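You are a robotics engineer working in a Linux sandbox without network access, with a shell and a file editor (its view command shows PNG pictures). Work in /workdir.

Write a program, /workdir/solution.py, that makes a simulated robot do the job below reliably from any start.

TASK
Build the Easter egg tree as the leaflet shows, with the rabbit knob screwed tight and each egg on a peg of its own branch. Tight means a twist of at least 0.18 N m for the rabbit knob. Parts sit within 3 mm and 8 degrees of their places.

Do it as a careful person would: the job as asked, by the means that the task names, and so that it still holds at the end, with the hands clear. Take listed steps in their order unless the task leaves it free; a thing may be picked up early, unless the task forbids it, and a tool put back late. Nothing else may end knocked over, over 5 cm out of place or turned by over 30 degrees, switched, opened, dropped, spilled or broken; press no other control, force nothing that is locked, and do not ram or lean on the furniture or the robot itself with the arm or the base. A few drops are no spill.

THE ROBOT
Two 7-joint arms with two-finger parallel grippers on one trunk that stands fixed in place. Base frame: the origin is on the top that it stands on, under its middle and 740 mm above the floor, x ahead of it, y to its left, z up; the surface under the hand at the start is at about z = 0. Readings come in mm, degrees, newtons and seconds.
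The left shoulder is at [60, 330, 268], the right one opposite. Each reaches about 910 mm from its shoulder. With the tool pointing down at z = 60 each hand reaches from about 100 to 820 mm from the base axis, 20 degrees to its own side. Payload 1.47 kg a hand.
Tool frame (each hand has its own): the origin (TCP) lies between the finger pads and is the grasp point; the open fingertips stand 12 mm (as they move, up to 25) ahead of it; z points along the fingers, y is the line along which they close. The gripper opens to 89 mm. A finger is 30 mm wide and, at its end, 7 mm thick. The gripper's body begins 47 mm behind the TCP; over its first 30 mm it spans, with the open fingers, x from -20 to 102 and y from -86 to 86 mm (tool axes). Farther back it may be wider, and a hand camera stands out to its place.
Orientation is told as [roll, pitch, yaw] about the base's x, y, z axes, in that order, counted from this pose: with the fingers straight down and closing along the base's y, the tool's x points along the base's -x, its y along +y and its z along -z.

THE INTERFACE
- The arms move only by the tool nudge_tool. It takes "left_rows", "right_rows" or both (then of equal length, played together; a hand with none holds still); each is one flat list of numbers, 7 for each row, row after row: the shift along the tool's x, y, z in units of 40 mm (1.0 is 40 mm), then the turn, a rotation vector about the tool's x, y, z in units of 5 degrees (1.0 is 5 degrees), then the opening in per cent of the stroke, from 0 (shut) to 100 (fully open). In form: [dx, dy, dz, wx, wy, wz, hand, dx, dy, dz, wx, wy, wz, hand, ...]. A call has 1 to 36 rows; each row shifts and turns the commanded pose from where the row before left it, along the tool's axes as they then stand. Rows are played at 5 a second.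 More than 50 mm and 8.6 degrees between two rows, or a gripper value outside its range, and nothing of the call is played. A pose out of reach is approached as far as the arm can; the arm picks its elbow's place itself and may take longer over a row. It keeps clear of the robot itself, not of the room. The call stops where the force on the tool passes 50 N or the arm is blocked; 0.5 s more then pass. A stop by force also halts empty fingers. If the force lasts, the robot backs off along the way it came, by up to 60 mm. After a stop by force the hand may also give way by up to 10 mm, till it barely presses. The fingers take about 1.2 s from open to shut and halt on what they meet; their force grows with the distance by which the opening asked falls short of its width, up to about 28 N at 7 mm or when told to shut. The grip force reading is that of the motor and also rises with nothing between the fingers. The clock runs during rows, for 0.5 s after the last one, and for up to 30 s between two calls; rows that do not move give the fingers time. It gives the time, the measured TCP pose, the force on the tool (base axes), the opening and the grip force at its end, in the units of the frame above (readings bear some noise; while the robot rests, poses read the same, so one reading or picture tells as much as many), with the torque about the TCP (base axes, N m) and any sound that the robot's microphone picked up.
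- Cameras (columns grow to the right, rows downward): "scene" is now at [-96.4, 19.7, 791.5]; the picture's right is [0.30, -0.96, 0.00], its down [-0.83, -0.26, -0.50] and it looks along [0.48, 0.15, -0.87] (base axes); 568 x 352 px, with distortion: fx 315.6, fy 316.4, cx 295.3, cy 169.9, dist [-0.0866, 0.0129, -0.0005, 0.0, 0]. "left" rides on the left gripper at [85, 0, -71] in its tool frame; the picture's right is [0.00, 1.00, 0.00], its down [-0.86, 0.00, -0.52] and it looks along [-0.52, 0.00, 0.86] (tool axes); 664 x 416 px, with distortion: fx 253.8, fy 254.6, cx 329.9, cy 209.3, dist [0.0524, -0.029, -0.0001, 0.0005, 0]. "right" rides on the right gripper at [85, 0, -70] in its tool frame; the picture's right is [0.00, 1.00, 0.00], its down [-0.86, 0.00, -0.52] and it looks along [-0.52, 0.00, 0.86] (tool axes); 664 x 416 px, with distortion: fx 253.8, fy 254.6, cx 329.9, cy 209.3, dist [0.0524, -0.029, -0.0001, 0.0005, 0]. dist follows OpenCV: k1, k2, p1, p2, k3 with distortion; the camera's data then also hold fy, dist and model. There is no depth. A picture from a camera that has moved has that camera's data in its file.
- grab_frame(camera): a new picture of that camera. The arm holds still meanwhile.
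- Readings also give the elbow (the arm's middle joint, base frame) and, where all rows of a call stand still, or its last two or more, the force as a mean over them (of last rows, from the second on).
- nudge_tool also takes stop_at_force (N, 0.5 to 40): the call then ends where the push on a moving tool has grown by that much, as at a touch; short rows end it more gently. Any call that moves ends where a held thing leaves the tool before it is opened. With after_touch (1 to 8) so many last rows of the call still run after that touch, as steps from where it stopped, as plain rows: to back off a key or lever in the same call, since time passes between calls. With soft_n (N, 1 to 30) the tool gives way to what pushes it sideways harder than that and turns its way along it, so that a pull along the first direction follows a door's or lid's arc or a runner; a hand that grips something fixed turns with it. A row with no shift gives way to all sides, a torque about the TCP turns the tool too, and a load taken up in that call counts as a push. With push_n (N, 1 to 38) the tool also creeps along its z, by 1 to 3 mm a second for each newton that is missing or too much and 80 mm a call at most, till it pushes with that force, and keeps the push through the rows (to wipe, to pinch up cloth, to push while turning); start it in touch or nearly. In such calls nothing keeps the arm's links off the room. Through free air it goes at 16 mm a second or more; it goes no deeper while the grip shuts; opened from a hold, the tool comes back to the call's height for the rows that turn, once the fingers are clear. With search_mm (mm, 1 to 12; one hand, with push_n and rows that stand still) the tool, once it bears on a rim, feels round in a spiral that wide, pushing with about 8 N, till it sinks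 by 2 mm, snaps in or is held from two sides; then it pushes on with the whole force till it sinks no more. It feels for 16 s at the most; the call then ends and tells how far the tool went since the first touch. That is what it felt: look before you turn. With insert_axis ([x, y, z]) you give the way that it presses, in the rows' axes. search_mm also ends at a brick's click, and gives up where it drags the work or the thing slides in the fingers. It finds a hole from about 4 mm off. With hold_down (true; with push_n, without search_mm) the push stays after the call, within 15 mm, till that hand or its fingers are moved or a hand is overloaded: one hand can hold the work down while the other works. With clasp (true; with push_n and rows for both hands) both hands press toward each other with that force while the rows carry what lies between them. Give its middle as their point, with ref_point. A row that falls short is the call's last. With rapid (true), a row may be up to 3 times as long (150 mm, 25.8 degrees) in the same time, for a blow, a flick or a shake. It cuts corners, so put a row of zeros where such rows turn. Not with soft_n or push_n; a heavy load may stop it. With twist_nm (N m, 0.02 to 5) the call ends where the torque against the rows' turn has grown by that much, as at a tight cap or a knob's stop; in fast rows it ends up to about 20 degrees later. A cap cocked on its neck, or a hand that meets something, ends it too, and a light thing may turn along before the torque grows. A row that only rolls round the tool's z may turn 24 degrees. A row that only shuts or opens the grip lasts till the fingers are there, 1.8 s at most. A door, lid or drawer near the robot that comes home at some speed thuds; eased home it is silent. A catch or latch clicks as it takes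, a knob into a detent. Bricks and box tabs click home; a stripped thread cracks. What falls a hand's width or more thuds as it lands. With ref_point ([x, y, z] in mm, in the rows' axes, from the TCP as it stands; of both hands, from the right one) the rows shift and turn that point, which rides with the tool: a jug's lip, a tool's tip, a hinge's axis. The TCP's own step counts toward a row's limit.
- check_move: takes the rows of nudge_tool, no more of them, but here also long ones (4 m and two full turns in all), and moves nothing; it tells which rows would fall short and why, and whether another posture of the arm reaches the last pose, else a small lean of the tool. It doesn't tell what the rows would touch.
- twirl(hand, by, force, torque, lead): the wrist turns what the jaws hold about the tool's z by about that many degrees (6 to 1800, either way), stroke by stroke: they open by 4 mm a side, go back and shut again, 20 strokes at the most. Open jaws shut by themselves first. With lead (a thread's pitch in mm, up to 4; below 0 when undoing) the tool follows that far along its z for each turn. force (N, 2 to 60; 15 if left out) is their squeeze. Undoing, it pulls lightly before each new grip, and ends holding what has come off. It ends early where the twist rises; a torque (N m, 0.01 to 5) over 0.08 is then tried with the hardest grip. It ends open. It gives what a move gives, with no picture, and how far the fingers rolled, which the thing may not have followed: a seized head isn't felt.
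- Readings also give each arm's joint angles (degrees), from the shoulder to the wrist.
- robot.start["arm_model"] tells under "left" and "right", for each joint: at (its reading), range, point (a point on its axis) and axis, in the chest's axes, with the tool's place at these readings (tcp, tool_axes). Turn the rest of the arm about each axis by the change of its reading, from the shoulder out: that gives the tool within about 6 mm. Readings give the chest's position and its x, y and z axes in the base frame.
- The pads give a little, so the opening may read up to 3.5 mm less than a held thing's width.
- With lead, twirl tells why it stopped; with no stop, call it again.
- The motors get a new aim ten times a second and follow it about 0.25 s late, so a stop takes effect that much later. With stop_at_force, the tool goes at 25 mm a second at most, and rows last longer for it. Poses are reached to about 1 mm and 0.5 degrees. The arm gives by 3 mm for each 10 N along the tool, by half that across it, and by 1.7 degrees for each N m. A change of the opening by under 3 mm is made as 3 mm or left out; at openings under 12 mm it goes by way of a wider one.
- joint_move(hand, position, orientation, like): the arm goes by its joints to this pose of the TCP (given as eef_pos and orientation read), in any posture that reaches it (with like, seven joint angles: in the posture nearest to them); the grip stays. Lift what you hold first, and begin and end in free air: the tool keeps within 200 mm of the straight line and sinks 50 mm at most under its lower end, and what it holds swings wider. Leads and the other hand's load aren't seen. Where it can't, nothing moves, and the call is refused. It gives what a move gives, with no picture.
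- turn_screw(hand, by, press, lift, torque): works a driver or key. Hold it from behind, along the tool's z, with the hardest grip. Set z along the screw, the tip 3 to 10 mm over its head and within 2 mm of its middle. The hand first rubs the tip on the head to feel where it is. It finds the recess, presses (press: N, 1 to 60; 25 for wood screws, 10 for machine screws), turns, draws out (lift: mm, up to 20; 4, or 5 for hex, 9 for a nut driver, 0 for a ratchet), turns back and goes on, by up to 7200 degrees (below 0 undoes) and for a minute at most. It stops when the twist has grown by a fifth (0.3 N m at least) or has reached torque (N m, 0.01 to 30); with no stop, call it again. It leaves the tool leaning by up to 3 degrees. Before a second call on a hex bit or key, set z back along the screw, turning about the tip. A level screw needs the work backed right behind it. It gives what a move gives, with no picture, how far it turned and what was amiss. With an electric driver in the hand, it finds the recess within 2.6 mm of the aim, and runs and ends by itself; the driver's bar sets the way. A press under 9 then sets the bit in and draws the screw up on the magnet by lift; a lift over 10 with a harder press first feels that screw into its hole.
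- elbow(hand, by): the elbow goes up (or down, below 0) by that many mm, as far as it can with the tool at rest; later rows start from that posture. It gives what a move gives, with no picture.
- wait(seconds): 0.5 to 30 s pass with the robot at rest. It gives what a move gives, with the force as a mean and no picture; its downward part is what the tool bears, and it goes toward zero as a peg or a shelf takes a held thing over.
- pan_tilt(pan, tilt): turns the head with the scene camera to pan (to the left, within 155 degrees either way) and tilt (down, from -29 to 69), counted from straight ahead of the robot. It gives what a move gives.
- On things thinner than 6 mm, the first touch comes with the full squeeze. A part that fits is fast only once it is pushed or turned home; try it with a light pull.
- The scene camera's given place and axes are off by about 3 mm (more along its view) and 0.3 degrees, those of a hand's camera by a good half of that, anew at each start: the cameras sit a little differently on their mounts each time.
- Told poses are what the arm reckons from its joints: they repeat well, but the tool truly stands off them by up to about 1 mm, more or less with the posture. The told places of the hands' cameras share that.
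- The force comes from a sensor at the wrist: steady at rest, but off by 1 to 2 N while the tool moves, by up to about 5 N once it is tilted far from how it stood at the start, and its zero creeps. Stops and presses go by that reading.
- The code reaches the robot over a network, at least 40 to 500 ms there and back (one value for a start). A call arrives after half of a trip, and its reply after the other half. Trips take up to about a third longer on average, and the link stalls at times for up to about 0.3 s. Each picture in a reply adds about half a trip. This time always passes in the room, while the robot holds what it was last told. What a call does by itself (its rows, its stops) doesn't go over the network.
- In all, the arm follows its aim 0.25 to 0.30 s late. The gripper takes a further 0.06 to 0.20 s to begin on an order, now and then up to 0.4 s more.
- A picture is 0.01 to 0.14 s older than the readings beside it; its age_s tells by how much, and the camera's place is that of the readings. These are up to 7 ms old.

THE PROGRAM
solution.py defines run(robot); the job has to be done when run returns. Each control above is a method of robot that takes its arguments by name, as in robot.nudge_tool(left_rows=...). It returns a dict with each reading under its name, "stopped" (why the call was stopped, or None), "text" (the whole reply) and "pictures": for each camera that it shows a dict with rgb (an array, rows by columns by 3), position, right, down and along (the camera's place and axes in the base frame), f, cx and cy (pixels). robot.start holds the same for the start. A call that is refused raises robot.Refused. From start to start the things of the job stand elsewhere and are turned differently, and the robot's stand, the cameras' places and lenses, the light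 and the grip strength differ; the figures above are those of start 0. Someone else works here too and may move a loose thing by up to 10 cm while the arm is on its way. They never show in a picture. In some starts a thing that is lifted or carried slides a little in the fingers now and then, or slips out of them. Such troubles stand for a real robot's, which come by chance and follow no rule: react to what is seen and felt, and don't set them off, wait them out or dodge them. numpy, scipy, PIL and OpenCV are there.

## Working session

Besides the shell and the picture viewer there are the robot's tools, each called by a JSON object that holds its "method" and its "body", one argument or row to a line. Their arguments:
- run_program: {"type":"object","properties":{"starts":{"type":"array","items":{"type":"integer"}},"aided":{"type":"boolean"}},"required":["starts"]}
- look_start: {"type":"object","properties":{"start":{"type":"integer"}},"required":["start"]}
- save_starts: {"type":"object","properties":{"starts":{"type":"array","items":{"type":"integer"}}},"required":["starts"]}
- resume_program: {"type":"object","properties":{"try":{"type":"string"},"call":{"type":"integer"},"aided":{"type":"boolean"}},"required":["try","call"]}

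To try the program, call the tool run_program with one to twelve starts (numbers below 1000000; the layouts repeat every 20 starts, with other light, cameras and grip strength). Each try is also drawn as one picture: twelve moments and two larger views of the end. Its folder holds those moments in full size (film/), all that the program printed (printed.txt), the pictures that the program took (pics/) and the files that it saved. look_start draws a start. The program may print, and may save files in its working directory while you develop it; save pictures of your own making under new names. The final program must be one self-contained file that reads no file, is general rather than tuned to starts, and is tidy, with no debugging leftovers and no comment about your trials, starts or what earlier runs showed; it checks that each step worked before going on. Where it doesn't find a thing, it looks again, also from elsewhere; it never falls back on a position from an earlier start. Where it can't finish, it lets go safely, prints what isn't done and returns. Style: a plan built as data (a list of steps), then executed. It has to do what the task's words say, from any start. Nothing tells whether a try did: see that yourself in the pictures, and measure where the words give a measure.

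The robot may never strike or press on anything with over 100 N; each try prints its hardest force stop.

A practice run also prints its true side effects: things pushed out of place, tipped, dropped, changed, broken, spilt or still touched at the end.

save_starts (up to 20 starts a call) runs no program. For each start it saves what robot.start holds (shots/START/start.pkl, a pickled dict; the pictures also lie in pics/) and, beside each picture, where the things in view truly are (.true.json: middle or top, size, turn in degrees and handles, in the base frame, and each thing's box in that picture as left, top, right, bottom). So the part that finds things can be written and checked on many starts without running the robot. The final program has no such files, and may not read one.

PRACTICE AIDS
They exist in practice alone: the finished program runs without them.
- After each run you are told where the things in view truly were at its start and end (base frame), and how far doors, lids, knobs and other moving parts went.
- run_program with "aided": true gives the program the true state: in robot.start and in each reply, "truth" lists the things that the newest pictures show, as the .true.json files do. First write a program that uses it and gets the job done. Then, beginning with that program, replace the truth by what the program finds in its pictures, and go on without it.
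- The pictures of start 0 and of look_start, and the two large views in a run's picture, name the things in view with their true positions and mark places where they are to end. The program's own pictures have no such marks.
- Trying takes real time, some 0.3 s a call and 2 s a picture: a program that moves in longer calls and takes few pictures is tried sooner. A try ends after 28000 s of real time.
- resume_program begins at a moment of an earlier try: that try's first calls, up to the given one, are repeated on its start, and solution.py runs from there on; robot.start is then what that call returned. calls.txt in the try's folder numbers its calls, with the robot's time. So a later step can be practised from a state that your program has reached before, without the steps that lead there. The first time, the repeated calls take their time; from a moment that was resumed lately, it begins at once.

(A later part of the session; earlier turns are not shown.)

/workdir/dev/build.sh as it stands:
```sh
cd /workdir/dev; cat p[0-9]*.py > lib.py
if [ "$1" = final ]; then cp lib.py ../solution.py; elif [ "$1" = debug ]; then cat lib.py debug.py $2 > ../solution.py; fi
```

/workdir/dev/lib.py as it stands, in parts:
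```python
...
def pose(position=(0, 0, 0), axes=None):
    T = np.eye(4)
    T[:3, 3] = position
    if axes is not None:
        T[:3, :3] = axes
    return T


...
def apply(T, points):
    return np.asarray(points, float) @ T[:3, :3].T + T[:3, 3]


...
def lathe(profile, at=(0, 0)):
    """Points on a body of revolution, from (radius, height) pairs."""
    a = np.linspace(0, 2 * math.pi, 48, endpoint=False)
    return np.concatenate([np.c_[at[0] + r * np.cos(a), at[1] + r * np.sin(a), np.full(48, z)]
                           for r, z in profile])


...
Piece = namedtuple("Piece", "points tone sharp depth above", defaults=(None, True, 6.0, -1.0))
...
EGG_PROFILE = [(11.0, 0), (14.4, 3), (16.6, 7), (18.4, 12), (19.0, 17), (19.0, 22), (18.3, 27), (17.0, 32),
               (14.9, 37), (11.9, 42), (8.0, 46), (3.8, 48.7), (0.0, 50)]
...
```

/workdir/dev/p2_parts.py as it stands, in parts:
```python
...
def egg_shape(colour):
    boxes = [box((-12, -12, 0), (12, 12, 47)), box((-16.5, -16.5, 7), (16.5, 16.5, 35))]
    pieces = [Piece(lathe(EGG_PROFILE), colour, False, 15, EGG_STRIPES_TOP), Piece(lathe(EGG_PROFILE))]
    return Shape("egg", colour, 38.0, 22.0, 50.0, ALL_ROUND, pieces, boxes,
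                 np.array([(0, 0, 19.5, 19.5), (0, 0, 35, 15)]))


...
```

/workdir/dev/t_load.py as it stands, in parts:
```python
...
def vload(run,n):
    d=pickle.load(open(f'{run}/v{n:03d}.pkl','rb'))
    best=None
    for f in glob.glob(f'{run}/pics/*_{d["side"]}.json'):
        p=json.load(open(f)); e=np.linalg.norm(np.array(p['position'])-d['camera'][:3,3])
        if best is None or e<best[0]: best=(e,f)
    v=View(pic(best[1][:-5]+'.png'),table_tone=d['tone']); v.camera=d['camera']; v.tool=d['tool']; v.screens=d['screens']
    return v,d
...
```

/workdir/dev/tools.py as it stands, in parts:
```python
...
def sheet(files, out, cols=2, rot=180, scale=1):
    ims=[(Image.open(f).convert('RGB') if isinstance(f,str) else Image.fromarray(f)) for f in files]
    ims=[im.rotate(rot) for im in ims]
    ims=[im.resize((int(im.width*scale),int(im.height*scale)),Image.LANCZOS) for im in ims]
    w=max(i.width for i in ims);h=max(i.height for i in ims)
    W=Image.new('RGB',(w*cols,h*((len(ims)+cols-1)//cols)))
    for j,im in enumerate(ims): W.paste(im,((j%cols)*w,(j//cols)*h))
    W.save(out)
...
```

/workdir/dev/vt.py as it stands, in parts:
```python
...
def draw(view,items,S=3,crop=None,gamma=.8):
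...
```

```bash
cd /workdir/dev; cat p7_robot.py p8_plan.py
```

```text
# ---------------------------------------------------------------- driving an arm

class Trouble(Exception):
    """Something went wrong that calls for a new look and another attempt."""


def nearest_on(path, T):
    """The pose on a path that lies nearest to T."""
    poses = [pose(a[:3, 3] + share * (b[:3, 3] - a[:3, 3]), turn(share * turn_between(a, b)) @ a[:3, :3])
             for a, b in itertools.pairwise(path) for share in np.linspace(0, 1, 9)]
    return min(poses, key=lambda P: np.linalg.norm(np.r_[P[:3, 3] - T[:3, 3], turn_between(P, T)]))


class Hand:
    """One arm with its gripper and camera.

    `tool` is the measured pose and `aim` the commanded one; `load` is the held part, posed in the tool's frame.
    """

    def __init__(self, robot, side):
        start = robot.start
        self.robot, self.side = robot, side
        self.chain = Chain(start["arm_model"][side], pose(start["chest position"], np.array(start["chest axes"]).T))
        self.read(start)
        self.aim, self.grip, self.load = self.tool, FULL_OPENING, None
        view = View(start["pictures"][side])
        self.mount = inverse(self.tool) @ view.told
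        self.correction, _ = calibrate(view, self.tool, self.opening)

    def read(self, reply):
        value = {name: reply[f"{self.side}_{name}"]
                 for name in ("eef_pos", "orientation", "joint angles", "gripper_width", "force")}
        axes = Rotation.from_euler("xyz", value["orientation"], degrees=True).as_matrix() @ DOWN
        self.tool = pose(value["eef_pos"], axes)
        self.joints, self.opening = np.array(value["joint angles"]), value["gripper_width"]
        self.force = np.array(value["force"])

    def call(self, name, **arguments):
        try:
            reply = getattr(self.robot, name)(**arguments)
        except self.robot.Refused as refusal:
            raise Trouble(f"{name} was refused: {refusal}") from None
        self.read(reply)
        return reply

    def rows(self, path):
        rows = []
        for a, b in itertools.pairwise([self.aim, *path]):
            step = inverse(a) @ b
            rows.append([*step[:3, 3] / 40, *turn_between(np.eye(4), step) / 5, 100 * self.grip / FULL_OPENING])
        return np.array(rows)

    def play(self, path, **options):
        """Plays a path; gives the reason if it was stopped."""
        for k in range(0, len(path), 36):
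            part = path[k:k + 36]
            reply = self.call("nudge_tool", **{self.side + "_rows": self.rows(part).ravel().tolist()}, **options)
            if reply["stopped"]:
                self.aim = nearest_on([self.aim, *part], self.tool)
                return reply["stopped"]
            self.aim = part[-1]
        return None

    def travel(self, path):
        """Plays a path through free air and comes to rest at its end."""
        stopped = self.play([*path, path[-1]])
        self.check_load()
        if stopped or np.linalg.norm(self.tool[:3, 3] - path[-1][:3, 3]) > 6:
            raise Trouble(f"the {self.side} hand did not arrive: {stopped or 'out of reach'}")

    def go(self, *waypoints, stride=36.0):
        self.travel(self.chain.path([self.aim, *waypoints], stride))

    def lift(self, height):
        self.go(shifted(self.aim, height * Z), stride=20)

    def feel(self, legs, force):
        """Moves gently along (pose, stride) legs, making up for the arm's lag; tells whether it touched something."""
        path = [self.aim]
        for goal, stride in legs:
            trimmed = pose(goal[:3, 3] + (self.aim[:3, 3] - self.tool[:3, 3]) * (1, 1, 0),
                           turn(turn_between(self.tool, self.aim)) @ goal[:3, :3])
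            path += self.chain.path([path[-1], trimmed], stride)
        stopped = self.play(path[1:], stop_at_force=force)
        self.check_load()
        return stopped is not None

    def in_reach(self, path):
        """Whether the robot itself finds a path clear of its own body and within its joints' ranges."""
        rows = self.rows(path[len(path) % 2 - 1::-2][::-1] if len(path) > 36 else path)[:36]
        return "fall short" not in self.robot.check_move(**{self.side + "_rows": rows.ravel().tolist()})["text"]

    def swing(self, goal, posture):
        """Takes the empty hand by its joints to a pose high above everything."""
        orientation = Rotation.from_matrix(goal[:3, :3] @ DOWN).as_euler("xyz", degrees=True)
        self.call("joint_move", hand=self.side, position=goal[:3, 3].tolist(), orientation=orientation.tolist(),
                  like=posture.tolist())
        self.aim = self.tool
        if np.linalg.norm(self.tool[:3, 3] - goal[:3, 3]) > 10:
            raise Trouble(f"the {self.side} arm did not swing round")

        self.grip = opening
        self.play([self.aim, self.aim])

    def check_load(self):
        if self.load and self.opening < self.load.shape.width - 9:
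            kind, self.load = self.load.kind, None
            raise Trouble(f"the {kind} slipped out of the {self.side} hand")

    def boxes(self):
        return [*hand_boxes(self.opening), *(self.load.boxes if self.load else ())]

    def balls(self):
        """Balls that cover the whole arm."""
        hand = moved_balls(self.tool, np.array([(0, 0, -15, 62), (0, 0, -100, 62), (85, 0, -85, 35)]))
        return np.r_[self.chain.base_balls(125), self.chain.balls(self.joints[None])[0], hand]

    def screens(self, own_camera):
        """Boxes round the arm, where they may hide things from a camera."""
        links = np.r_[self.chain.base_balls(100)[24::2], self.chain.balls(self.joints[None])[0][:-2]]
        hand = [*finger_boxes(self.opening, 1.0), *BODY_BOXES, *([] if own_camera else CAMERA_BOXES)]
        return [box(b[:3] - 0.8 * b[3], b[:3] + 0.8 * b[3]) for b in links] + moved_boxes(self.tool, hand)


# ---------------------------------------------------------------- choosing grasps and ways

Grasp = namedtuple("Grasp", "pose cost")
Approach = namedtuple("Approach", "cost tool")
Move = namedtuple("Move", "cost hand thing grasp pick place rise gate posture")

FINGER_ROOM = 15.0
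SAFE_HEIGHT = 360.0


def grasp(shape, height, bite, lean=0.0, offset=0.0, cost=0.0):
    """A grasp in the part's frame, with the fingertips `bite` past a point at that height and offset."""
    return Grasp(tool_pose((offset, 0, height), 0, lean) @ pose((0, 0, bite - fingertip(shape.width))), cost)


def fitting_grasps(kind):
    """The grasps by which a part can be put on the tree, the best first."""
    shape = SHAPES[kind]
    if shape.family == "branch":
        offsets = [x for x in (0, 20, 42, 58, 76, 88) if x < BRANCH_LENGTHS[kind] / 2 - 18]
        return [grasp(shape, 7, 4.5, offset=x, cost=x / 30) for x in offsets]
    if shape.family == "bead":
        return [grasp(shape, 18, 9), grasp(shape, 21, 8, 41, cost=2)]
    if shape.family == "egg":
        return [grasp(shape, 20, 8, lean, cost=abs(lean) / 8) for lean in (0, 10, -12, 20, -25, 30)]
    return [grasp(shape, 13, 8)]


def handling_grasps(thing, stand_up):
    """The grasps by which a part can be moved on the table, or stood up if it lies on its side."""
    shape = thing.shape
    if shape.family == "branch":
        offsets = [x for x in (0, 25, -25, 50, -50, 80, -80) if abs(x) < BRANCH_LENGTHS[thing.kind] / 2 - 18]
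        return [grasp(shape, 7, 4.5, offset=x, cost=abs(x) / 30) for x in offsets]
    if thing.upright:
        return [grasp(shape, max(shape.middle, 17), 6, lean, cost=abs(lean) / 10) for lean in (0, -15, 15, -30, 30, -45)]
    if stand_up:
        return [grasp(shape, max(shape.middle, 18), 3, lean, cost=cost)
                for lean, cost in ((-55, 0), (-60, 0.5), (35, 1), (-65, 1.5), (30, 2))]
    return [grasp(shape, shape.middle, 6, lean, cost=abs(abs(lean) - 90) / 10) for lean in (90, -90, 70, -70, 110, -110)]


def crowding(gaps):
    """The cost of the gaps between the hand's boxes and other things."""
    return np.inf if gaps.min() < 2 else float((np.maximum(14 - gaps, 0) ** 2).sum() / 60)


def rising(T, rise):
    return [shifted(T, Z * h) for h in np.linspace(0, rise, 2 + int(rise / 14))]


def pick_rise(thing, tool):
    """How far above its grasp the hand waits, so that the fingertips are well over the part."""
    top = (thing.balls[:, 2] + thing.balls[:, 3]).max()
    return max(top, 36) + 36 - apply(tool, (0, 0, fingertip(thing.shape.width)))[2]


class Planner:
    """Finds out which hand can take a part where, and by which way."""

    def __init__(self, table, hands):
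        self.table, self.hands = table, hands
        self.banned = []

    def obstacles(self, hand=None, but=None):
        """All that is in the way of a hand; with no hand given, only what stands still."""
        balls = [thing.balls for thing in self.table.things(but)] + [h.chain.base_balls(70) for h in self.hands]
        for other in self.hands:
            if hand is not None and other is not hand:
                park, posture = self.parking(other)
                balls += [other.chain.base_balls(125)[-1:], other.chain.balls(posture[None])[0]]
        return Obstacles(balls, [*self.table.fixtures, *MAST_BOXES, box((-200, -45, 390), (-10, 45, 850))])

    @staticmethod
    def parking(hand):
        park = hand.chain.from_polar(300, 75 * np.sign(hand.chain.shoulder[1]), SAFE_HEIGHT + 30, 0, 0)
        return park, hand.chain.plain([park])[0][0]

    def approaches(self, poses, shape, hold, rise, but):
        """For each hand, the tool poses by which it can come straight down on a part at one of these poses."""
        tools = [T @ spun(spin) @ hold.pose for T in poses for spin in shape.spins]
        tools = [T for T in tools if abs(T[2, 1]) < 0.1 and T[2, 2] < -0.35]
        still, boxes = self.obstacles(but=but), hand_boxes(shape.width + FINGER_ROOM)
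        found = [Approach(crowding(still.gaps(rising(T, rise(T)), boxes)), T) for T in tools]
        found = [a for a in found if a.cost < np.inf]
        result = {hand: [] for hand in self.hands}
        for hand in self.hands if found else ():
            postures, reached = hand.chain.plain([a.tool for a in found])
            slack, gap = hand.chain.slack(postures), self.obstacles(hand, but).arm_gap(hand.chain, postures)
            strain = (np.maximum(25 - slack, 0) + np.maximum(25 - gap, 0)) / 8 + np.abs(postures[:, 6]) / 400
            for a, ok, extra in zip(found, reached & (slack > -20) & (gap > -15), strain):
                if ok and not any(h is hand and np.abs(a.tool - T).max() < 6 and angle(a.tool[:3, 0], T[:3, 0]) < 20
                                  for h, T in self.banned):
                    result[hand].append(Approach(a.cost + extra, a.tool))
            result[hand].sort(key=lambda a: a.cost)
        return result

    def route(self, hand, start, joints, goal, boxes, obstacles):
        """The lowest clear way between two poses as (path, last posture), or None."""
        chain = hand.chain
        needed = min(20, 0.8 * obstacles.gaps([start, goal], boxes).min())
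        for level, drawn_in in itertools.product(range(0, 420, 45), (False, True)):
            if 0 < level <= min(start[2, 3], goal[2, 3]):
                continue
            over = []
            for T in (start, goal):
                distance, azimuth, height, roll, lean = chain.polar(T)
                over.append(chain.from_polar(np.clip(distance, 290, 540) if drawn_in else distance, azimuth,
                                             max(height, level), roll, lean))
            waypoints = [start, *over, goal]
            if obstacles.gaps(chain.path(waypoints, 18), boxes).min() >= needed:
                path = chain.path(waypoints)
                postures = chain.follow(joints, path)
                if postures is not None and obstacles.arm_gap(chain, postures).min() > 0:
                    return path, postures[-1]
        return None

    def gate(self, hand, T):
        """The pose high over T from which the hand comes down to it."""
        distance, azimuth, _, roll, _ = hand.chain.polar(T)
        return hand.chain.from_polar(np.clip(distance, 280, 540), azimuth, SAFE_HEIGHT, roll, 0)

    def rehearse(self, move):
        """Goes through a whole move in thought; gives it with the posture to begin in, or None."""
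        hand, chain, shape = move.hand, move.hand.chain, move.thing.shape
        around = self.obstacles(hand, move.thing)
        over_pick = shifted(move.pick, Z * pick_rise(move.thing, move.pick))
        over_place = shifted(move.place, Z * move.rise)
        loaded = [*hand_boxes(shape.width), *moved_boxes(inverse(move.grasp), shape.boxes)]
        gate = self.gate(hand, over_pick)

        def dip(joints, top, bottom):
            postures = chain.follow(joints, chain.path([top, bottom, top]))
            return postures[-1] if postures is not None and around.arm_gap(chain, postures).min() > 0 else None

        for swivel in (0, 40, -40):
            (posture,), (reached,) = chain.plain([gate], swivel)
            way = reached and self.route(hand, gate, posture, over_pick, hand_boxes(shape.width + FINGER_ROOM),
                                         self.obstacles(hand))
            joints = dip(way[1], over_pick, move.pick) if way else None
            way = joints is not None and self.route(hand, over_pick, joints, over_place, loaded, around)
            if way and dip(way[1], over_place, move.place) is not None:
                return move._replace(gate=gate, posture=posture)
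        return None

    def best_move(self, thing, grasps, targets, rise):
        """The easiest move that takes a part to one of the target poses, coming down on it from `rise` above."""
        best = None
        for hold in sorted(grasps, key=lambda g: g.cost):
            if best and best.cost < hold.cost + 1.5:
                break
            places = self.approaches(targets, thing.shape, hold, lambda T: rise, thing)
            if not any(places.values()):
                continue
            picks = self.approaches([thing.pose], thing.shape, hold, lambda T: pick_rise(thing, T), thing)
            moves = [Move(hold.cost + a.cost + b.cost + abs(hand.chain.polar(a.tool)[3] - hand.chain.polar(b.tool)[3]) / 200,
                          hand, thing, hold.pose, a.tool, b.tool, rise, None, None)
                     for hand in self.hands for a in picks[hand][:5] for b in places[hand][:5]]
            moves = sorted((m for m in moves if not best or m.cost < best.cost), key=lambda m: m.cost)
            best = next(filter(None, map(self.rehearse, moves[:8])), best)
        return best

    def free_spots(self, thing):
        """Roomy places on the table, the handiest first."""
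        grid = np.array([(x, y, 0.0) for x in range(130, 520, 25) for y in range(-560, 561, 25)])
        around = self.obstacles(but=thing)
        room = np.minimum((cdist(grid[:, :2], around.balls[:, :2]) - around.balls[:, 3]).min(1),
                          np.minimum(box_gaps(grid + 20 * Z, around.boxes).min(0), self.table.inset(grid) - 40))
        reach = np.array([np.linalg.norm(grid[:, :2] - hand.chain.shoulder[:2], axis=1) for hand in self.hands])
        merit = (np.minimum(room, 110) - np.maximum(np.abs(reach - 420) - 150, 0).sum(0) / 5
                 - np.linalg.norm(grid - thing.middle, axis=1) / 25)
        spots = []
        for k in np.argsort(-merit):
            if room[k] > 35 and all(np.linalg.norm(grid[k] - spot) > 70 for spot in spots):
                spots.append(grid[k])
        return spots[:8]

    def shift_move(self, thing, targets, rise, depth=2):
        """A move on the table after which the part can be fitted, or can be stood up and then fitted."""
        for stand_up in (True,) if thing.upright else (True, False)[:depth]:
            for spot in self.free_spots(thing):
                if stand_up:
                    turns = range(0, 180, 20) if thing.shape.family == "branch" else (0,)
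                    poses = [spun(degrees, spot) for degrees in turns]
                else:
                    poses = [spun(degrees, spot) @ shifted(thing.pose, -thing.middle * (1, 1, 0))
                             for degrees in range(0, 360, 30)]
                around = self.obstacles(but=thing)
                poses = [T for T in poses if around.gaps([shifted(T, 12 * Z)], thing.shape.boxes).min() > 12]
                move = self.best_move(thing, handling_grasps(thing, stand_up), poses, 60)
                if move and self.leads_on(move, targets, rise):
                    return move
        return None

    def leads_on(self, move, targets, rise):
        thing, before = move.thing, move.thing.pose
        thing.pose = move.place @ inverse(move.grasp)
        onward = (self.best_move(thing, fitting_grasps(thing.kind), targets, rise) if thing.upright
                  else self.shift_move(thing, targets, rise, 1))
        thing.pose = before
        return onward is not None
```

```bash
cd /workdir/dev; cat p9_job.py debug.py r.py t_load.py t_egg.py t_plan.py t_show.py
```

```text
# ---------------------------------------------------------------- the job

# A step puts one part on the tree. `turn` is a branch's direction from the foot's long side;
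# an egg goes on the peg at one `end` of the branch that it is `on`.
Step = namedtuple("Step", "action kind turn on end", defaults=(0, None, 0))

PLAN = [
    Step("thread", "longest branch", turn=0),
    Step("thread", "bead"),
    Step("thread", "long branch", turn=90),
    Step("thread", "bead"),
    Step("thread", "short branch", turn=0),
    Step("thread", "bead"),
    Step("thread", "shortest branch", turn=90),
    Step("screw", "rabbit knob"),
    *(Step("peg", colour + " egg", on=branch, end=end)
      for colour, branch in zip(EGG_COLOURS, BRANCH_LENGTHS) for end in (1, -1)),
]

ATTEMPTS = 6
HOVER = 22.0
TIGHT = 0.26


class Builder:
    """Carries out the steps of the plan."""

    def __init__(self, robot):
        self.robot = robot
        self.hands = [Hand(robot, side) for side in ("left", "right")]
        self.tones = {}
        self.table = self.planner = None

    # ---- looking

    def view(self, picture, hand=None):
        view = View(picture, hand.correction if hand else np.eye(4))
        view.screens = [*MAST_BOXES, *(b for h in self.hands for b in h.screens(own_camera=h is hand))]
        if hand:
            view.tool = view.told @ inverse(hand.mount)
        if hand not in self.tones:
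            self.tones[hand] = table_tone(view)
        view.table_tone = self.tones[hand]
        return view

    def look(self, hand=None):
        camera = hand.side if hand else "scene"
        return self.view(self.robot.grab_frame(camera=camera)["pictures"][camera], hand)

    def missing(self, steps):
        lacking = Counter(step.kind for step in steps) - Counter(thing.kind for thing in self.table.loose)
        return [*lacking, *([] if self.table.foot else ["foot"])]

    def first_look(self):
        pictures = self.robot.start["pictures"]
        views = [self.view(pictures["scene"]), *(self.view(pictures[hand.side], hand) for hand in self.hands)]
        leaflet = find_leaflet(views)
        self.table = Table(leaflet)
        self.planner = Planner(self.table, self.hands)
        for view in views:
            self.table.observe(view)

    def survey(self, steps):
        """Looks from one place after another until all parts of these steps are found."""
        for hand in self.hands:
            self.park(hand)
        self.robot.pan_tilt(pan=0, tilt=62)
        self.table.observe(self.look())
        for azimuth, distance, roll in ((0, 330, 0), (-45, 330, 0), (40, 330, 0), (-70, 280, 60), (0, 500, 150)):
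            for hand in self.hands:
                if not self.missing(steps):
                    return
                outward = np.sign(hand.chain.shoulder[1])
                spot = hand.chain.from_polar(distance, azimuth * outward, SAFE_HEIGHT + 30, roll * outward, 0)
                self.swing_to(hand, spot, hand.chain.plain([spot])[0][0])
                self.table.observe(self.look(hand))

    def refine(self, thing, views, point, sigma):
        """Measures an upright thing again, most exactly at one point of it; tells whether it is there."""
        for reach in (2.5, 10):
            loads = [b for h in self.hands if h.load for b in moved_boxes(h.tool, h.load.boxes)]
            found = fit(thing.pose, thing.shape, views, sigma, [*self.table.boxes(but=thing), *loads], reach)
            if found.count > 40 and found.support > 0.6:
                level = spun(heading(found.pose[:3, 0]), thing.pose[:3, 3])
                return shifted(level, (apply(found.pose, point) - apply(level, point)) * (1, 1, 0))
        return None

    def measure_tree(self, views):
        foot = self.table.foot
        found = self.refine(foot, views, (0, 0, POST_TOP), (5, 5, 0.7, 0.2, 0.2, 4))
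        if found is not None:
            self.table.move_tree(Thing("foot", found))
        return found is not None

    def measure_load(self, hand, views):
        """Finds out how the part sits between the fingers."""
        load = hand.load
        own = [view.seen_from(view.tool) for view in views]
        for reach in (2.5, 10):
            found = fit(load.pose, load.shape, own, (3, 0.5, 3, 0.5, 1.5, 0.5), reach=reach)
            if found.support > 0.6:
                load.pose = found.pose
                return True
        return False

    # ---- moving

    def drive(self, hand, goal):
        """Takes a hand and its load to a pose by a clear way."""
        way = self.planner.route(hand, hand.aim, hand.joints, goal, hand.boxes(), self.planner.obstacles(hand))
        if way is None:
            raise Trouble(f"there is no clear way for the {hand.side} hand")
        hand.travel(way[0])

    def rise(self, hand):
        if hand.tool[2, 3] < SAFE_HEIGHT - 55:
            self.drive(hand, self.planner.gate(hand, hand.tool))

    def park(self, hand):
        park, posture = self.planner.parking(hand)
        if np.abs(hand.joints - posture).max() > 5:
            self.rise(hand)
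            hand.swing(park, posture)

    def swing_to(self, hand, gate, posture):
        for other in self.hands:
            if other is not hand:
                self.park(other)
        self.rise(hand)
        hand.swing(gate, posture)

    # ---- taking a part

    def pick(self, move):
        """Goes to the part, looks at it closely and lifts it."""
        hand, thing, table = move.hand, move.thing, self.table
        rise = pick_rise(thing, move.pick)
        self.swing_to(hand, move.gate, move.posture)
        hand.grip = FULL_OPENING
        self.drive(hand, shifted(move.pick, rise * Z))
        shown = table.observe(self.look(hand), thing.middle, 220)
        same = [t for t in shown if t.kind == thing.kind and np.linalg.norm(t.middle - thing.middle) < 18]
        if not same:
            raise Trouble(f"the {thing.kind} is not where it was seen")
        part = same[0]
        tool = min((part.pose @ spun(spin) @ move.grasp for spin in part.shape.spins),
                   key=lambda T: np.linalg.norm(turn_between(T, move.pick)))
        if np.linalg.norm(turn_between(tool, move.pick)) > 20:
            raise Trouble(f"the {thing.kind} lies otherwise than it seemed")
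        gaps = self.planner.obstacles(hand, part).gaps(rising(tool, rise), hand_boxes(part.shape.width + FINGER_ROOM))
        if gaps.min() < 1:
            raise Trouble(f"there is no room to take the {thing.kind}")
        hand.grip = part.shape.width + FINGER_ROOM
        hand.go(shifted(tool, rise * Z), shifted(tool, (rise - 20) * Z), stride=12)
        if hand.feel([(tool, 5), (tool, 5)], 5):
            hand.go(shifted(tool, rise * Z))
            raise Trouble(f"the hand touched something beside the {thing.kind}")
        hand.set_grip(0)
        if abs(hand.opening - part.shape.width + 1.5) > 4.5:
            hand.set_grip(part.shape.width + FINGER_ROOM)
            hand.go(shifted(tool, rise * Z))
            raise Trouble(f"the fingers did not close on the {thing.kind}")
        table.loose.remove(part)
        held = inverse(hand.tool) @ tool @ inverse(move.grasp)
        held[1, 3] = 0
        hand.load = Thing(part.kind, held)
        hand.lift(rise)

    def tool_for(self, hand, target):
        """The nearest tool pose that puts the held part at the target."""
        part = hand.tool @ hand.load.pose
        axis = np.cross(part[:3, 2], target[:3, 2])
        axes = turn(unit(axis) * angle(part[:3, 2], target[:3, 2])) @ part[:3, :3]
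        if hand.load.shape.spins is not ALL_ROUND:
            axes = min((target[:3, :3], (target @ spun(180))[:3, :3]), key=lambda R: angle(R[:, 0], part[:3, 0]))
        return pose(target[:3, 3], axes) @ inverse(hand.load.pose)

    def let_go(self, hand, rise):
        """Opens the fingers, draws the hand up, and gives the part with its pose on the table."""
        part = Thing(hand.load.kind, hand.tool @ hand.load.pose, 300)
        hand.load = None
        hand.set_grip(part.shape.width + FINGER_ROOM)
        hand.lift(rise)
        return part

    def shift(self, move):
        """Sets a part down elsewhere on the table."""
        hand, target = move.hand, move.place @ inverse(move.grasp)
        self.pick(move)
        self.drive(hand, shifted(move.place, move.rise * Z))
        self.measure_load(hand, [self.look(hand)])
        seat = self.tool_for(hand, target)
        hand.go(shifted(seat, 14 * Z), stride=15)
        hand.feel([(shifted(seat, 4 * Z), 4), (shifted(seat, -1.5 * Z), 1.2)], 2.5)
        part = self.let_go(hand, move.rise + 15)
        part.pose = target
        self.table.loose.append(part)

    def fetch(self, step):
        """Gets a part of the step's kind into a hand, held so that it can be fitted."""
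        for _ in range(4):
            targets, rise = [self.target(step)], self.entry(step) + HOVER
            parts = [thing for thing in self.table.loose if thing.kind == step.kind]
            if not parts:
                raise Trouble(f"no {step.kind} is in sight")
            moves = [self.planner.best_move(t, fitting_grasps(t.kind), targets, rise) for t in parts if t.upright]
            move = min(filter(None, moves), key=lambda m: m.cost, default=None)
            if move:
                self.pick(move)
                return move
            move = next(filter(None, (self.planner.shift_move(t, targets, rise) for t in parts)), None)
            if move is None:
                break
            self.shift(move)
        raise Trouble(f"no hand can take the {step.kind} to its place")

    # ---- fitting a part

    def stack_top(self):
        heights = {"branch": BRANCH_THICKNESS, "bead": BEAD_HEIGHT}
        return COLLAR_TOP + sum(heights.get(thing.shape.family, 0) for thing in self.table.built)

    def carrier(self, step):
        return next(thing for thing in self.table.built if thing.kind == step.on)

    def target(self, step):
        if step.on:
            return self.carrier(step).pose @ pose((step.end * peg_reach(step.on), 0, BRANCH_THICKNESS))
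        return self.table.foot.pose @ spun(step.turn, (0, 0, self.stack_top()))

    def entry(self, step):
        """How far above its place the part meets the tip of its post or peg."""
        return PEG_TOP - BRANCH_THICKNESS if step.on else STUD_TOP - self.stack_top()

    def line_up(self, hand, step, move):
        """Brings the part over its place, and gives the tool's pose with the part seated."""
        self.drive(hand, shifted(move.place, move.rise * Z))
        views = [self.look(hand)]
        self.measure_load(hand, views)
        self.measure_tree(views)
        if step.on:
            branch = self.carrier(step)
            found = self.refine(branch, views, (step.end * peg_reach(step.on), 0, PEG_TOP), (1.5, 1.5, 0.7, 0.5, 0.5, 2))
            if found is not None:
                branch.pose = found
        seat = self.tool_for(hand, self.target(step))
        hand.go(shifted(seat, (self.entry(step) + 16) * Z), shifted(seat, (self.entry(step) + 5) * Z), stride=5)
        return seat

    def slide_down(self, hand, seat, legs, force):
        """Lowers the part by (height, stride) legs, stepping aside where it catches; gives the height reached."""
        for _ in range(6):
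            free, height = hand.force, hand.tool[2, 3] - seat[2, 3]
            caught = hand.feel([(shifted(seat, h * Z), stride) for h, stride in legs if h < height or h == legs[-1][0]], force)
            height = hand.tool[2, 3] - seat[2, 3]
            if not caught or height < 2.5:
                break
            push = (hand.force - free) * (1, 1, 0)
            aside = (hand.tool[:3, 3] - seat[:3, 3]) * (1, 1, 0) + unit(push) * min(1.2, np.linalg.norm(push))
            seat = shifted(seat, aside)
            hand.go(shifted(hand.aim, 3 * Z), shifted(seat, (height + 4) * Z), stride=3)
        return height

    def thread(self, step):
        move = self.fetch(step)
        hand, shoulder = move.hand, POST_TOP - self.stack_top()
        seat = self.line_up(hand, step, move)
        lever = np.linalg.norm((seat[:3, 3] - self.target(step)[:3, 3])[:2])
        legs = [(shoulder + 3, 3), (max(shoulder - 9, 4), 1.3), (4, 5), (0, 1.2)]
        if self.slide_down(hand, seat, legs, np.clip(300 / lever, 4, 7)) > 2.5:
            hand.lift(seat[2, 3] + move.rise - hand.tool[2, 3])
            raise Trouble(f"the {step.kind} did not go down the post")
        self.finish(hand, step, move)

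    def screw(self, step):
        move = self.fetch(step)
        hand, entry = move.hand, self.entry(step)
        seat = self.line_up(hand, step, move)
        hand.feel([(shifted(seat, 0 * Z), 1.0)], 3)
        for _ in range(3):
            reply = hand.call("twirl", hand=hand.side, by=1800, force=20, torque=TIGHT, lead=1.0)
            hand.aim = hand.tool
            if "tight" in reply["text"] or "torque" in reply["text"]:
                break
        self.finish(hand, step, move)

    def peg(self, step):
        move = self.fetch(step)
        hand = move.hand
        seat = self.line_up(hand, step, move)
        hand.feel([(shifted(seat, -1 * Z), 1.2)], 4)
        self.finish(hand, step, move)

    def finish(self, hand, step, move):
        target = self.target(step)
        part = self.let_go(hand, move.rise + 10)
        part.pose = target
        self.table.built.append(part)

    def attempt(self, step, steps):
        for attempt in range(ATTEMPTS):
            try:
                if self.missing(steps):
                    self.survey(steps)
                getattr(self, step.action)(step)
                print("Done:", step.kind)
                return True
            except Trouble as trouble:
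                print("Trouble:", trouble)
                if any(hand.load for hand in self.hands):
                    return False
        return False

    def carry_out(self, plan):
        while len(self.table.built) < len(plan):
            steps = plan[len(self.table.built):]
            if not self.attempt(steps[0], steps):
                print("Not done:", steps[0].kind)
                return
        for hand in self.hands:
            self.park(hand)


def run(robot):
    builder = Builder(robot)
    builder.first_look()
    builder.carry_out(PLAN)


# ================= DEBUG LAYER (development only)
import time, pickle
from PIL import Image
np.set_printoptions(suppress=True, precision=2, linewidth=200)
DBG = {"n": 0, "last": None, "truth": {}, "views": []}
def _show(T): return np.r_[T[:3, 3], Rotation.from_matrix(T[:3, :3]).as_euler("xyz", degrees=True)]
class _Spy:
    def __init__(s, robot): s._r = robot; s.start = robot.start; s.Refused = robot.Refused
    def __getattr__(s, name):
        def f(**kw):
            DBG["n"] += 1
            try: r = getattr(s._r, name)(**kw)
            except s._r.Refused as e:
                print("  #%d %s REFUSED %s" % (DBG["n"], name, e)); raise
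            if name == "grab_frame": DBG["pic"] = DBG["n"]; DBG["truth"] = r.get("truth"); print("  #%d picture %s" % (DBG["n"], kw["camera"])); return r
            if name == "check_move": print("  #%d check" % DBG["n"], r["text"][:200]); return r
            side = kw.get("hand") or ("left" if "left_rows" in kw else "right")
            n = len(kw.get(side + "_rows", [])) // 7
            extra = [l for l in r["text"].split("\n") if not l.startswith(("left_", "right_", "chest", "head", "t:", "left joints allow", "right joints allow")) and l.strip()]
            print("  #%d t=%.0f %s %s n=%d %s p=%s o=%s F=%s M=%s w=%s q=%s %s" % (DBG["n"], r["t"], name[:5], side[0], n, {k: v for k, v in kw.items() if k not in ("hand", "position", "orientation", "like") and "rows" not in k} or "",
                  r[side + "_eef_pos"], r[side + "_orientation"], r[side + "_force"], r[side + "_moment"], r[side + "_gripper_width"], [round(x) for x in r[side + "_joint angles"]], " | ".join(extra)[:400]))
            return r
        return f
_fit = fit
def _wrap(cls, name, before=None, after=None):
    f = getattr(cls, name)
    def g(*a, **k):
        if before: before(*a, **k)
        r = f(*a, **k)
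        if after: after(r, *a, **k)
        return r
    setattr(cls, name, g)
def _overlay(view, items, tag):
    S = 2
    im = cv2.resize((255 * (view.rgb / 255) ** .8).astype(np.uint8), None, fx=S, fy=S, interpolation=cv2.INTER_CUBIC)
    for T, shape, boxes in items:
        for p in shape.pieces:
            if not p.sharp: continue
            pts, n, sh = visible_outline(view, T, p, [*boxes, *[(m, h - .8) for m, h in moved_boxes(T, shape.boxes)]])
            for (u, v) in view.project(pts): cv2.circle(im, (int(((u + .5) * S - .5) * 16), int(((v + .5) * S - .5) * 16)), 10, (255, 0, 0), -1, cv2.LINE_AA, 4)
    Image.fromarray(im).rotate(180 if view.tool is not None else 0).save("d%03d_%s.jpg" % (DBG.get("pic", 0), tag), quality=88)
def _after_load(r, b, hand, views):
    print("   load", r, _show(hand.load.pose), "support %.2f n=%d" % DBG["fit"], "moved", _show(inverse(DBG["load0"]) @ hand.load.pose))
    _overlay(views[-1].seen_from(views[-1].tool), [(hand.load.pose, hand.load.shape, [])], "load")
def _before_load(b, hand, views): DBG["load0"] = hand.load.pose.copy()
def _after_refine(r, b, thing, views, *a):
    print("   refine", thing.kind, None if r is None else _show(r), "was", _show(thing.pose), "support %.2f n=%d" % DBG["fit"], "raw", _show(DBG["fitpose"]))
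    _overlay(views[-1], [(DBG["fitpose"], thing.shape, b.table.boxes(but=thing) + [x for h in b.hands if h.load for x in moved_boxes(h.tool, h.load.boxes)])], thing.kind.split()[0])
def fit(*a, **k):
    r = _fit(*a, **k); DBG["fit"] = (r.support, r.count); DBG["fitpose"] = r.pose; return r
def _after_observe(r, tb, view, *a):
    print("   seen", "; ".join("%s %.1f %.1f%s" % (t.kind, *t.middle[:2], "" if t.upright else " lying") for t in r))
def _before_pick(b, m):
    print("PICK", m.thing.kind, m.thing.middle, f"{m.hand.side} c={m.cost:.1f} off={m.grasp[0,3]:.0f} lean={lean_of(m.grasp):.0f} roll={m.hand.chain.polar(m.pick)[3]:.0f}>{m.hand.chain.polar(m.place)[3]:.0f} J3={m.posture[2]:.0f} place", m.place[:3, 3])
def _after_look(v, b, hand=None):
    pickle.dump(dict(camera=v.camera, tool=v.tool, screens=v.screens, tone=v.table_tone, side=hand.side if hand else "scene", load=(hand.load.kind, hand.load.pose) if hand and hand.load else None,
                     leaflet=b.table.leaflet, things=[(t.kind, t.pose, t in b.table.loose) for t in b.table.things()], truth=DBG["truth"]), open("v%03d.pkl" % DBG["pic"], "wb"))
_wrap(Builder, "measure_load", _before_load, _after_load)
_wrap(Builder, "refine", None, _after_refine)
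_wrap(Table, "observe", None, _after_observe)
_wrap(Builder, "pick", _before_pick)
def _after_play(r, h, *a, **k): print("      lag", h.tool[:3, 3] - h.aim[:3, 3], turn_between(h.aim, h.tool))
_wrap(Hand, "play", None, _after_play)
_wrap(Builder, "look", None, _after_look)
class _P(pickle.Pickler):
    def persistent_id(s, o): return "robot" if isinstance(o, _Spy) else None
def _save_state(b, *a):
    with open("state%03d.pkl" % DBG["n"], "wb") as f: _P(f).dump(b)
    print("  STATE", DBG["n"], "built", len(b.table.built))
_wrap(Builder, "attempt", _save_state)
def _resume(robot, folder, n):
    class U(pickle.Unpickler):
        def persistent_load(s, k): return robot
        def find_class(s, m, name): return globals()[name] if name in ("Builder", "Hand", "Chain", "Table", "Planner", "Thing", "Shape", "Piece", "View", "Move", "Step", "Grasp", "Obstacles") else super().find_class(m, name)
    b = U(open(f"/workdir/runs/{folder}/state{n:03d}.pkl", "rb")).load(); DBG["n"] = n
    for t in b.table.things(): t.shape = SHAPES[t.kind]
    return b
def _truth(word):
    return [(t["name"], t["centre"], t["yaw"], t["tilt"]) for t in DBG["truth"] or [] if any(w in t["name"] for w in word.split("|"))]
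_run = run
def run(robot):
    import contextlib, io, sys, types
    sys.modules.setdefault(__name__, types.ModuleType(__name__)).__dict__.update(globals())
    buf = io.StringIO()
    try:
        with contextlib.redirect_stdout(buf): _run(_Spy(robot))
    finally:
        open("log.txt", "w").write(buf.getvalue())
        print("\n".join(l[:200] for l in buf.getvalue().split("\n") if l and not l.startswith((" ", "PICK"))))
def _run(robot):
    _resume(robot, FROM[0], FROM[1]).carry_out(PLAN)
from vt import *
def vload(run,n):
    d=pickle.load(open(f'{run}/v{n:03d}.pkl','rb'))
    best=None
    for f in glob.glob(f'{run}/pics/*_{d["side"]}.json'):
        p=json.load(open(f)); e=np.linalg.norm(np.array(p['position'])-d['camera'][:3,3])
        if best is None or e<best[0]: best=(e,f)
    v=View(pic(best[1][:-5]+'.png'),table_tone=d['tone']); v.camera=d['camera']; v.tool=d['tool']; v.screens=d['screens']
    return v,d
if __name__=='__main__':
    v,d=vload('/workdir/runs/010_start0',30)
    k,T=d['load']
    for sig in ((2,.5,2,.5,2.5,.5),(6,.5,6,.5,2.5,.5),(6,.5,6,.5,.5,.5)):
        f=fit(T,SHAPES[k],[v.seen_from(v.tool)],sig,reach=2.5); print((v.tool@f.pose)[:3,3],(v.tool@f.pose)[:3,2],f.support,f.spread,(v.tool@T)[:3,3])
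    print([t for t in d['truth'] if t['centre'][2]>100])
from t_load import *
run='/workdir/runs/'+sys.argv[1];ims=[]
for f in sorted(glob.glob(run+'/v*.pkl')):
    n=int(f[-7:-4]);d=pickle.load(open(f,'rb'))
    if d['side']=='scene': continue
    v,d=vload(run,n);tr=d['truth'] or []
    things=[Thing(k,T) for k,T,l in d['things']];boxes=[b for t,(k,T,l) in zip(things,d['things']) if not l for b in t.boxes]
    if d['load'] and 'egg' in d['load'][0]:
        k,T=d['load'];v.screens=v.screens+boxes
        r=[fit(T,SHAPES[k],[v.seen_from(v.tool)],s,reach=re) for s,re in (((2,.5,1,.5,1.5,.5),2.5),((5,1,5,1,3,1),10))]
        t=min(tr,key=lambda t:np.linalg.norm(t['centre']-apply(v.tool@T,(0,0,25))))
        print(n,'held',k,*[f'{(inverse(T)@x.pose)[:3,3]} s={x.support:.2f} n={x.count} err={(apply(v.tool@x.pose,(0,0,25))-t["centre"])@v.tool[:3,:3]}' for x in r])
    elif not d['load']:
        for t in tr:
            c=np.array(t['centre'])
            if 'egg' in t['name'] and 'foot' not in t['name'] and c[2]<26 and np.linalg.norm((c-v.tool[:3,3])[:2])<30:
                k=t['name'].replace(' peg','');o=[]
                for off in ((0,0),(4,0),(-4,0),(0,4),(0,-4)):
                    s=measure(Thing(k,pose((*(c[:2]+off),0))),v,boxes);o.append(((s.thing.middle-c)@spun(facing_of(v.tool))[:3,:3])[:2])
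                print(n,'table',k,*o,round(s.support,2),round(s.contrast,2))
from t_det2 import *
class Fake:
    class Refused(Exception): pass
    def __init__(s,st): s.start=st
KNOB={}
def world(i):
    st=pickle.load(open(f'../shots/{i}/start.pkl','rb'));V=views_of(st)
    tb=Table(find_leaflet(V.values()))
    for v in V.values(): tb.observe(v)
    knob=[t for t in tb.loose if t.kind=='rabbit knob' and not t.upright]
    tb.loose=[];tb.foot=None
    for t in truth_of(i):
        k=kind_of(t['name']);T=spun(t['yaw'],(*t['centre'][:2],0))
        if k=='foot': tb.foot=Thing(k,T)
        elif k=='rabbit knob':
            if not knob: knob=[Thing(k,lying(SHAPES[k],(*t['centre'][:2],0),t['yaw']))]
        else: tb.loose.append(Thing(k,T))
    if not knob: knob=[Thing('rabbit knob',lying(SHAPES['rabbit knob'],{15:(490,171,0),9:(215,-395,0)}.get(i,(300,0,0)),0))]
    tb.loose+=knob
    r=Fake(st);return tb,[Hand(r,'left'),Hand(r,'right')]
SEQ=[('longest branch',36,0),('bead',50,0),('long branch',84,90),('bead',98,0),('short branch',132,0),('bead',146,0),('shortest branch',180,90),('rabbit knob',194,0)]
def desc(m): return f"{m.hand.side[0]} c={m.cost:.1f} off={m.grasp[0,3]:.0f} lean={lean_of(m.grasp):.0f} roll={m.hand.chain.polar(m.pick)[3]:.0f}>{m.hand.chain.polar(m.place)[3]:.0f} J3={m.posture[2]:.0f}"
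def run(i,verbose=True):
    tb,hands=world(i);P=Planner(tb,hands);out=[]
    steps=[(k,tb.foot.pose@spun(y,(0,0,z)),STUD_TOP+25-z) for k,z,y in SEQ]
    for c,(k,z,y) in zip(EGG_COLOURS,SEQ[::2]):
        steps+=[(c+' egg',tb.foot.pose@spun(y,(0,0,z))@pose((s*peg_reach(k),0,14)),36) for s in (1,-1)]
    for k,T,rise in steps:
        t=time.time()
        for rep in range(4):
            c=[x for x in tb.loose if x.kind==k]
            if not c: out.append(f'{k}: none');break
            ms=[m for m in (P.best_move(x,fitting_grasps(k),[T],rise) for x in c if x.upright) if m]
            if ms:
                m=min(ms,key=lambda m:m.cost);tb.loose.remove(m.thing);m.thing.pose=T;tb.built.append(m.thing);out.append(f'{k}: {desc(m)} {time.time()-t:.1f}s');break
            m=next(filter(None,(P.shift_move(x,[T],rise) for x in c)),None)
            if not m: out.append(f'{k}: FAIL {[x.middle.round() for x in c]} {time.time()-t:.1f}s');break
            out.append(f'  SHIFT {k} {m.thing.middle.round()} -> {m.place[:2,3].round()} {desc(m)} {time.time()-t:.1f}s');m.thing.pose=m.place@inverse(m.grasp)
    print('start',i);print('\n'.join(o for o in out if verbose or 'SHIFT' in o or 'FAIL' in o or 'none' in o or float(o.split('c=')[1].split()[0])>9),flush=True)
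if __name__=='__main__':
    for i in map(int,sys.argv[1:] or range(20)): run(i,len(sys.argv)>1)
from t_load import *
run='/workdir/runs/'+sys.argv[1]; ims=[]
for n in map(int,sys.argv[2:]):
    v,d=vload(run,n)
    items=[(T,[p for p in SHAPES[k].pieces if p.sharp],[]) for k,T,l in d['things'] if k=='rabbit knob']
    im=draw(v,items,1)
    im=np.ascontiguousarray(im[::-1,::-1]) if d['side']!='scene' else im
    cv2.putText(im,str(n),(5,20),0,.7,(255,255,0),2); ims.append(im)
sheet(ims,'/workdir/pics/z.png',2,0)
```

```bash
cd /workdir/dev; pkill -f t_plan.py; cat plan_all.txt; sed -i 's/pieces = \[Piece(lathe(EGG_PROFILE), colour, False, 15, EGG_STRIPES_TOP), Piece(lathe(EGG_PROFILE))\]/pieces = [Piece(lathe(EGG_PROFILE), colour, True, 15, EGG_STRIPES_TOP)]/' p2_parts.py; sh build.sh; python3 t_egg.py 014_start0; cat vt.py t_det2.py
```

```text
start 0
  SHIFT rabbit knob [225. 111.  16.] -> [208. 102.] r c=8.3 off=12 lean=35 roll=23>4 J3=41 6.2s
start 1
  SHIFT rabbit knob [ 304. -307.   16.] -> [205.  15.] l c=1.3 off=19 lean=90 roll=119>55 J3=0 60.4s
  SHIFT rabbit knob [205.  15.  16.] -> [222.  25.] r c=12.6 off=-20 lean=-65 roll=101>145 J3=0 60.7s
148 table pink egg [-1.19 -0.21] [-1.18 -0.19] [-1.17 -0.21] [-1.24 -0.19] [-1.17 -0.21] 1.0 1.0
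154 held pink egg [-0.18 -0.16 -0.14] s=0.76 n=21 err=[-1.27  0.44 -0.27] [-0.89 -0.2  -0.7 ] s=0.71 n=21 err=[-2.03  0.46  0.15]
162 table pink egg [-0.83 -1.04] [-0.8  -1.05] [-0.78 -1.04] [-0.83 -1.06] [-0.77 -1.04] 0.87 1.0
168 held pink egg [0.01 0.01 0.37] s=0.97 n=32 err=[-0.19  0.14  0.06] [0.26 0.08 0.39] s=0.94 n=35 err=[-0.13  0.14  0.03]
177 table blue egg [-1.99 -0.61] [-1.88 -0.6 ] [-2.02 -0.61] [-1.83 -0.6 ] [-2.22 -0.63] 1.0 1.0
183 held blue egg [ 1.18 -0.1  -0.36] s=0.90 n=29 err=[ 0.19 -0.57  0.4 ] [ 2.01 -0.05 -0.04] s=0.90 n=29 err=[ 0.92 -0.55 -0.05]
192 table blue egg [-1.61 -0.13] [-1.63 -0.13] [-1.66 -0.12] [-1.62 -0.12] [-1.59 -0.15] 1.0 1.0
198 held blue egg [-0.6   0.01 -0.36] s=0.66 n=29 err=[-2.63  0.29 -0.09] [-1.96 -0.04 -1.24] s=0.64 n=28 err=[-4.03  0.32  0.79]
206 table yellow egg [-1.16 -0.71] [-1.16 -0.7 ] [-1.15 -0.72] [-1.18 -0.71] [-1.21 -0.7 ] 0.94 1.0
212 held yellow egg [ 0.5  -0.22 -0.35] s=0.06 n=33 err=[-6.58  0.77  0.68] [ 3.12  0.   -1.17] s=0.66 n=32 err=[-3.75  0.58  1.5 ]
220 table yellow egg [-0.73  0.02] [-0.73  0.02] [-0.75  0.02] [-0.76  0.03] [-0.71  0.02] 0.79 1.0
226 held yellow egg [ 1.36 -0.3  -0.6 ] s=0.28 n=32 err=[-5.38  0.3   0.93] [ 2.88  0.19 -1.16] s=0.83 n=29 err=[-3.86 -0.24  1.49]
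234 table purple egg [-1.95  0.41] [-1.95  0.42] [-1.93  0.41] [-1.92  0.4 ] [-1.89  0.4 ] 1.0 1.0
240 held purple egg [-0.01 -0.06 -0.38] s=0.71 n=28 err=[-2.41  0.35 -0.38] [-0.33 -0.09 -0.55] s=0.71 n=28 err=[-2.71  0.36 -0.21]
249 table purple egg [-1.81 -1.57] [-1.5  -1.54] [-1.78 -1.58] [-1.75 -1.57] [-1.81 -1.58] 1.0 1.0
255 held purple egg [ 0.75 -0.18  0.1 ] s=0.88 n=34 err=[-1.19  0.23  0.2 ] [ 1.39 -0.26  0.42] s=0.88 n=34 err=[-0.65  0.26 -0.12]
import json,pickle,glob,sys,time
from PIL import Image
from lib import *
import tools
from tools import sheet, rot_of
np.set_printoptions(suppress=True,precision=2,linewidth=180)
def pic(png):
    d=json.load(open(png[:-4]+'.json'));d['rgb']=np.array(Image.open(png).convert('RGB'));return d
def toolpose(st,s): return pose(st[s+'_eef_pos'],rot_of(st[s+'_orientation']))
def draw(view,items,S=3,crop=None,gamma=.8):
    im=cv2.resize((255*(view.rgb/255)**gamma).astype(np.uint8),None,fx=S,fy=S,interpolation=cv2.INTER_CUBIC);allp=[]
    for T,pieces,boxes in items:
        for p in pieces:
            pts,n=outline(view,apply(T,p.points))
            if not len(pts): continue
            ok=view.shows(pts,[(m,h-.6) for m,h in moved_boxes(T,boxes)])
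            for (u,v) in view.project(pts[ok]):
                cv2.circle(im,(int(((u+.5)*S-.5)*16),int(((v+.5)*S-.5)*16)),12,(255,0,0) if p.sharp else (0,0,255),-1,cv2.LINE_AA,4);allp.append((u,v))
    if crop and not allp: return im[:crop*S,:crop*S]
    if crop and allp:
        c=np.clip(((np.min(allp,0)+np.max(allp,0))/2).astype(int),crop//2,view.size-crop//2);im=im[(c[1]-crop//2)*S:(c[1]+crop//2)*S,(c[0]-crop//2)*S:(c[0]+crop//2)*S]
    return im
from t_det import *
NAME={'egg tree foot':'foot','wooden bead':'bead'}
def kind_of(n): return NAME.get(n,n.replace(' peg','').replace('wooden ',''))
def truth_of(i):
    out=[]
    for s in ('scene','left','right'):
        for t in json.load(open(f'../shots/{i}/pics/000_{s}.true.json'))['things']:
            if not any(t['name']==o['name'] and t['centre']==o['centre'] for o in out): out.append(t)
    return out
def compare(things,truth):
    msg=[];errs=[];left=list(things)
    for t in truth:
        k=kind_of(t['name']);c=[x for x in left if x.kind==k and np.linalg.norm(x.middle[:2]-t['centre'][:2])<25]
        if not c: msg.append(f"MISS {k} {t['centre']}");continue
        x=c[0];left.remove(x);e=np.linalg.norm(x.middle[:2]-t['centre'][:2]);errs.append(e)
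        if x.upright==(k=='rabbit knob'): msg.append(f'ATT {k} d={x.distance:.0f}')
        if x.shape.spins is not ALL_ROUND and abs((heading(x.pose[:3,0])-t['yaw']+90)%180-90)>3: msg.append(f'YAW {k}')
    return msg+[f'EXTRA {x.kind} {x.middle.round()} up={x.upright} d={x.distance:.0f}' for x in left],np.round(sorted(errs)[-3:],1)
if __name__=='__main__':
  for i in map(int,sys.argv[1:] or range(20)):
    st=pickle.load(open(f'../shots/{i}/start.pkl','rb'));V=views_of(st)
    tb=Table(find_leaflet(V.values()));t=time.time()
    for v in V.values(): tb.observe(v)
    print(i,len(tb.things()),round(time.time()-t,1),*compare(tb.things(),truth_of(i)))
```

View /workdir/start0/pics/000_scene.png

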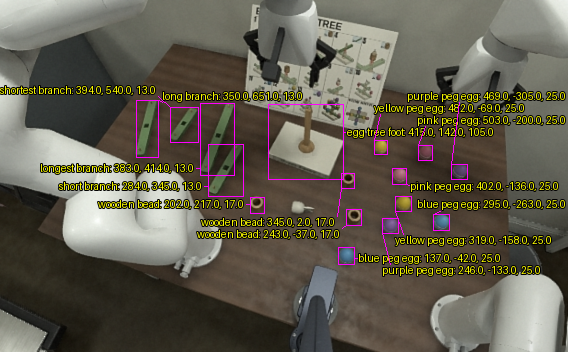

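```bash
cd /workdir/dev; cat > t_egg3.py <<'E'
from t_load import *
run='/workdir/runs/014_start0';ims=[]
full=Piece(lathe(EGG_PROFILE))
for n in (148,177,206,234,168,183,198,226):
    v,d=vload(run,n);tr=d['truth']
    if d['load']:
        k,T=d['load'];t=min(tr,key=lambda t:np.linalg.norm(t['centre']-apply(v.tool@T,(0,0,25))))
        T=v.tool@T;T[:3,3]+=t['centre']-apply(T,(0,0,25));print(t)
    else:
        t=min([t for t in tr if 'egg' in t['name'] and 'foot' not in t['name']],key=lambda t:np.linalg.norm((t['centre']-v.tool[:3,3])[:2]));T=pose((*t['centre'][:2],0));print(t)
    ims.append(np.ascontiguousarray(draw(v,[(T,[full],[])],4,crop=110 if d['load'] else 110)[::-1,::-1]))
sheet(ims,'/workdir/pics/z.png',4,0)
E
python3 t_egg3.py
```

```text
{'name': 'pink peg egg', 'centre': [503.0, -200.0, 25.0], 'size': [38.0, 38.0, 50.0], 'yaw': -98.0, 'tilt': 0, 'foot_top_z': [0.0, 50.0]}
{'name': 'blue peg egg', 'centre': [137.0, -42.0, 25.0], 'size': [38.0, 38.0, 50.0], 'yaw': -175.0, 'tilt': 0, 'foot_top_z': [0.0, 50.0]}
{'name': 'yellow peg egg', 'centre': [482.0, -69.0, 25.0], 'size': [38.0, 38.0, 50.0], 'yaw': 48.0, 'tilt': 0, 'foot_top_z': [0.0, 50.0]}
{'name': 'purple peg egg', 'centre': [246.0, -133.0, 25.0], 'size': [38.0, 38.0, 50.0], 'yaw': -177.0, 'tilt': 0, 'foot_top_z': [0.0, 50.0]}
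{'name': 'pink peg egg', 'centre': [397.0, 25.0, 112.0], 'size': [38.0, 38.0, 50.0], 'yaw': -93.0, 'tilt': 0, 'foot_top_z': [87.0, 136.0]}
{'name': 'blue peg egg', 'centre': [321.0, 152.0, 161.0], 'size': [38.0, 38.0, 50.0], 'yaw': -77.0, 'tilt': 0, 'foot_top_z': [136.0, 186.0]}
{'name': 'blue peg egg', 'centre': [505.0, 129.0, 158.0], 'size': [38.0, 38.0, 50.0], 'yaw': -174.0, 'tilt': 1, 'foot_top_z': [133.0, 183.0]}
{'name': 'yellow peg egg', 'centre': [406.0, 64.0, 209.0], 'size': [38.0, 38.0, 50.0], 'yaw': -177.0, 'tilt': 0, 'foot_top_z': [184.0, 234.0]}
```

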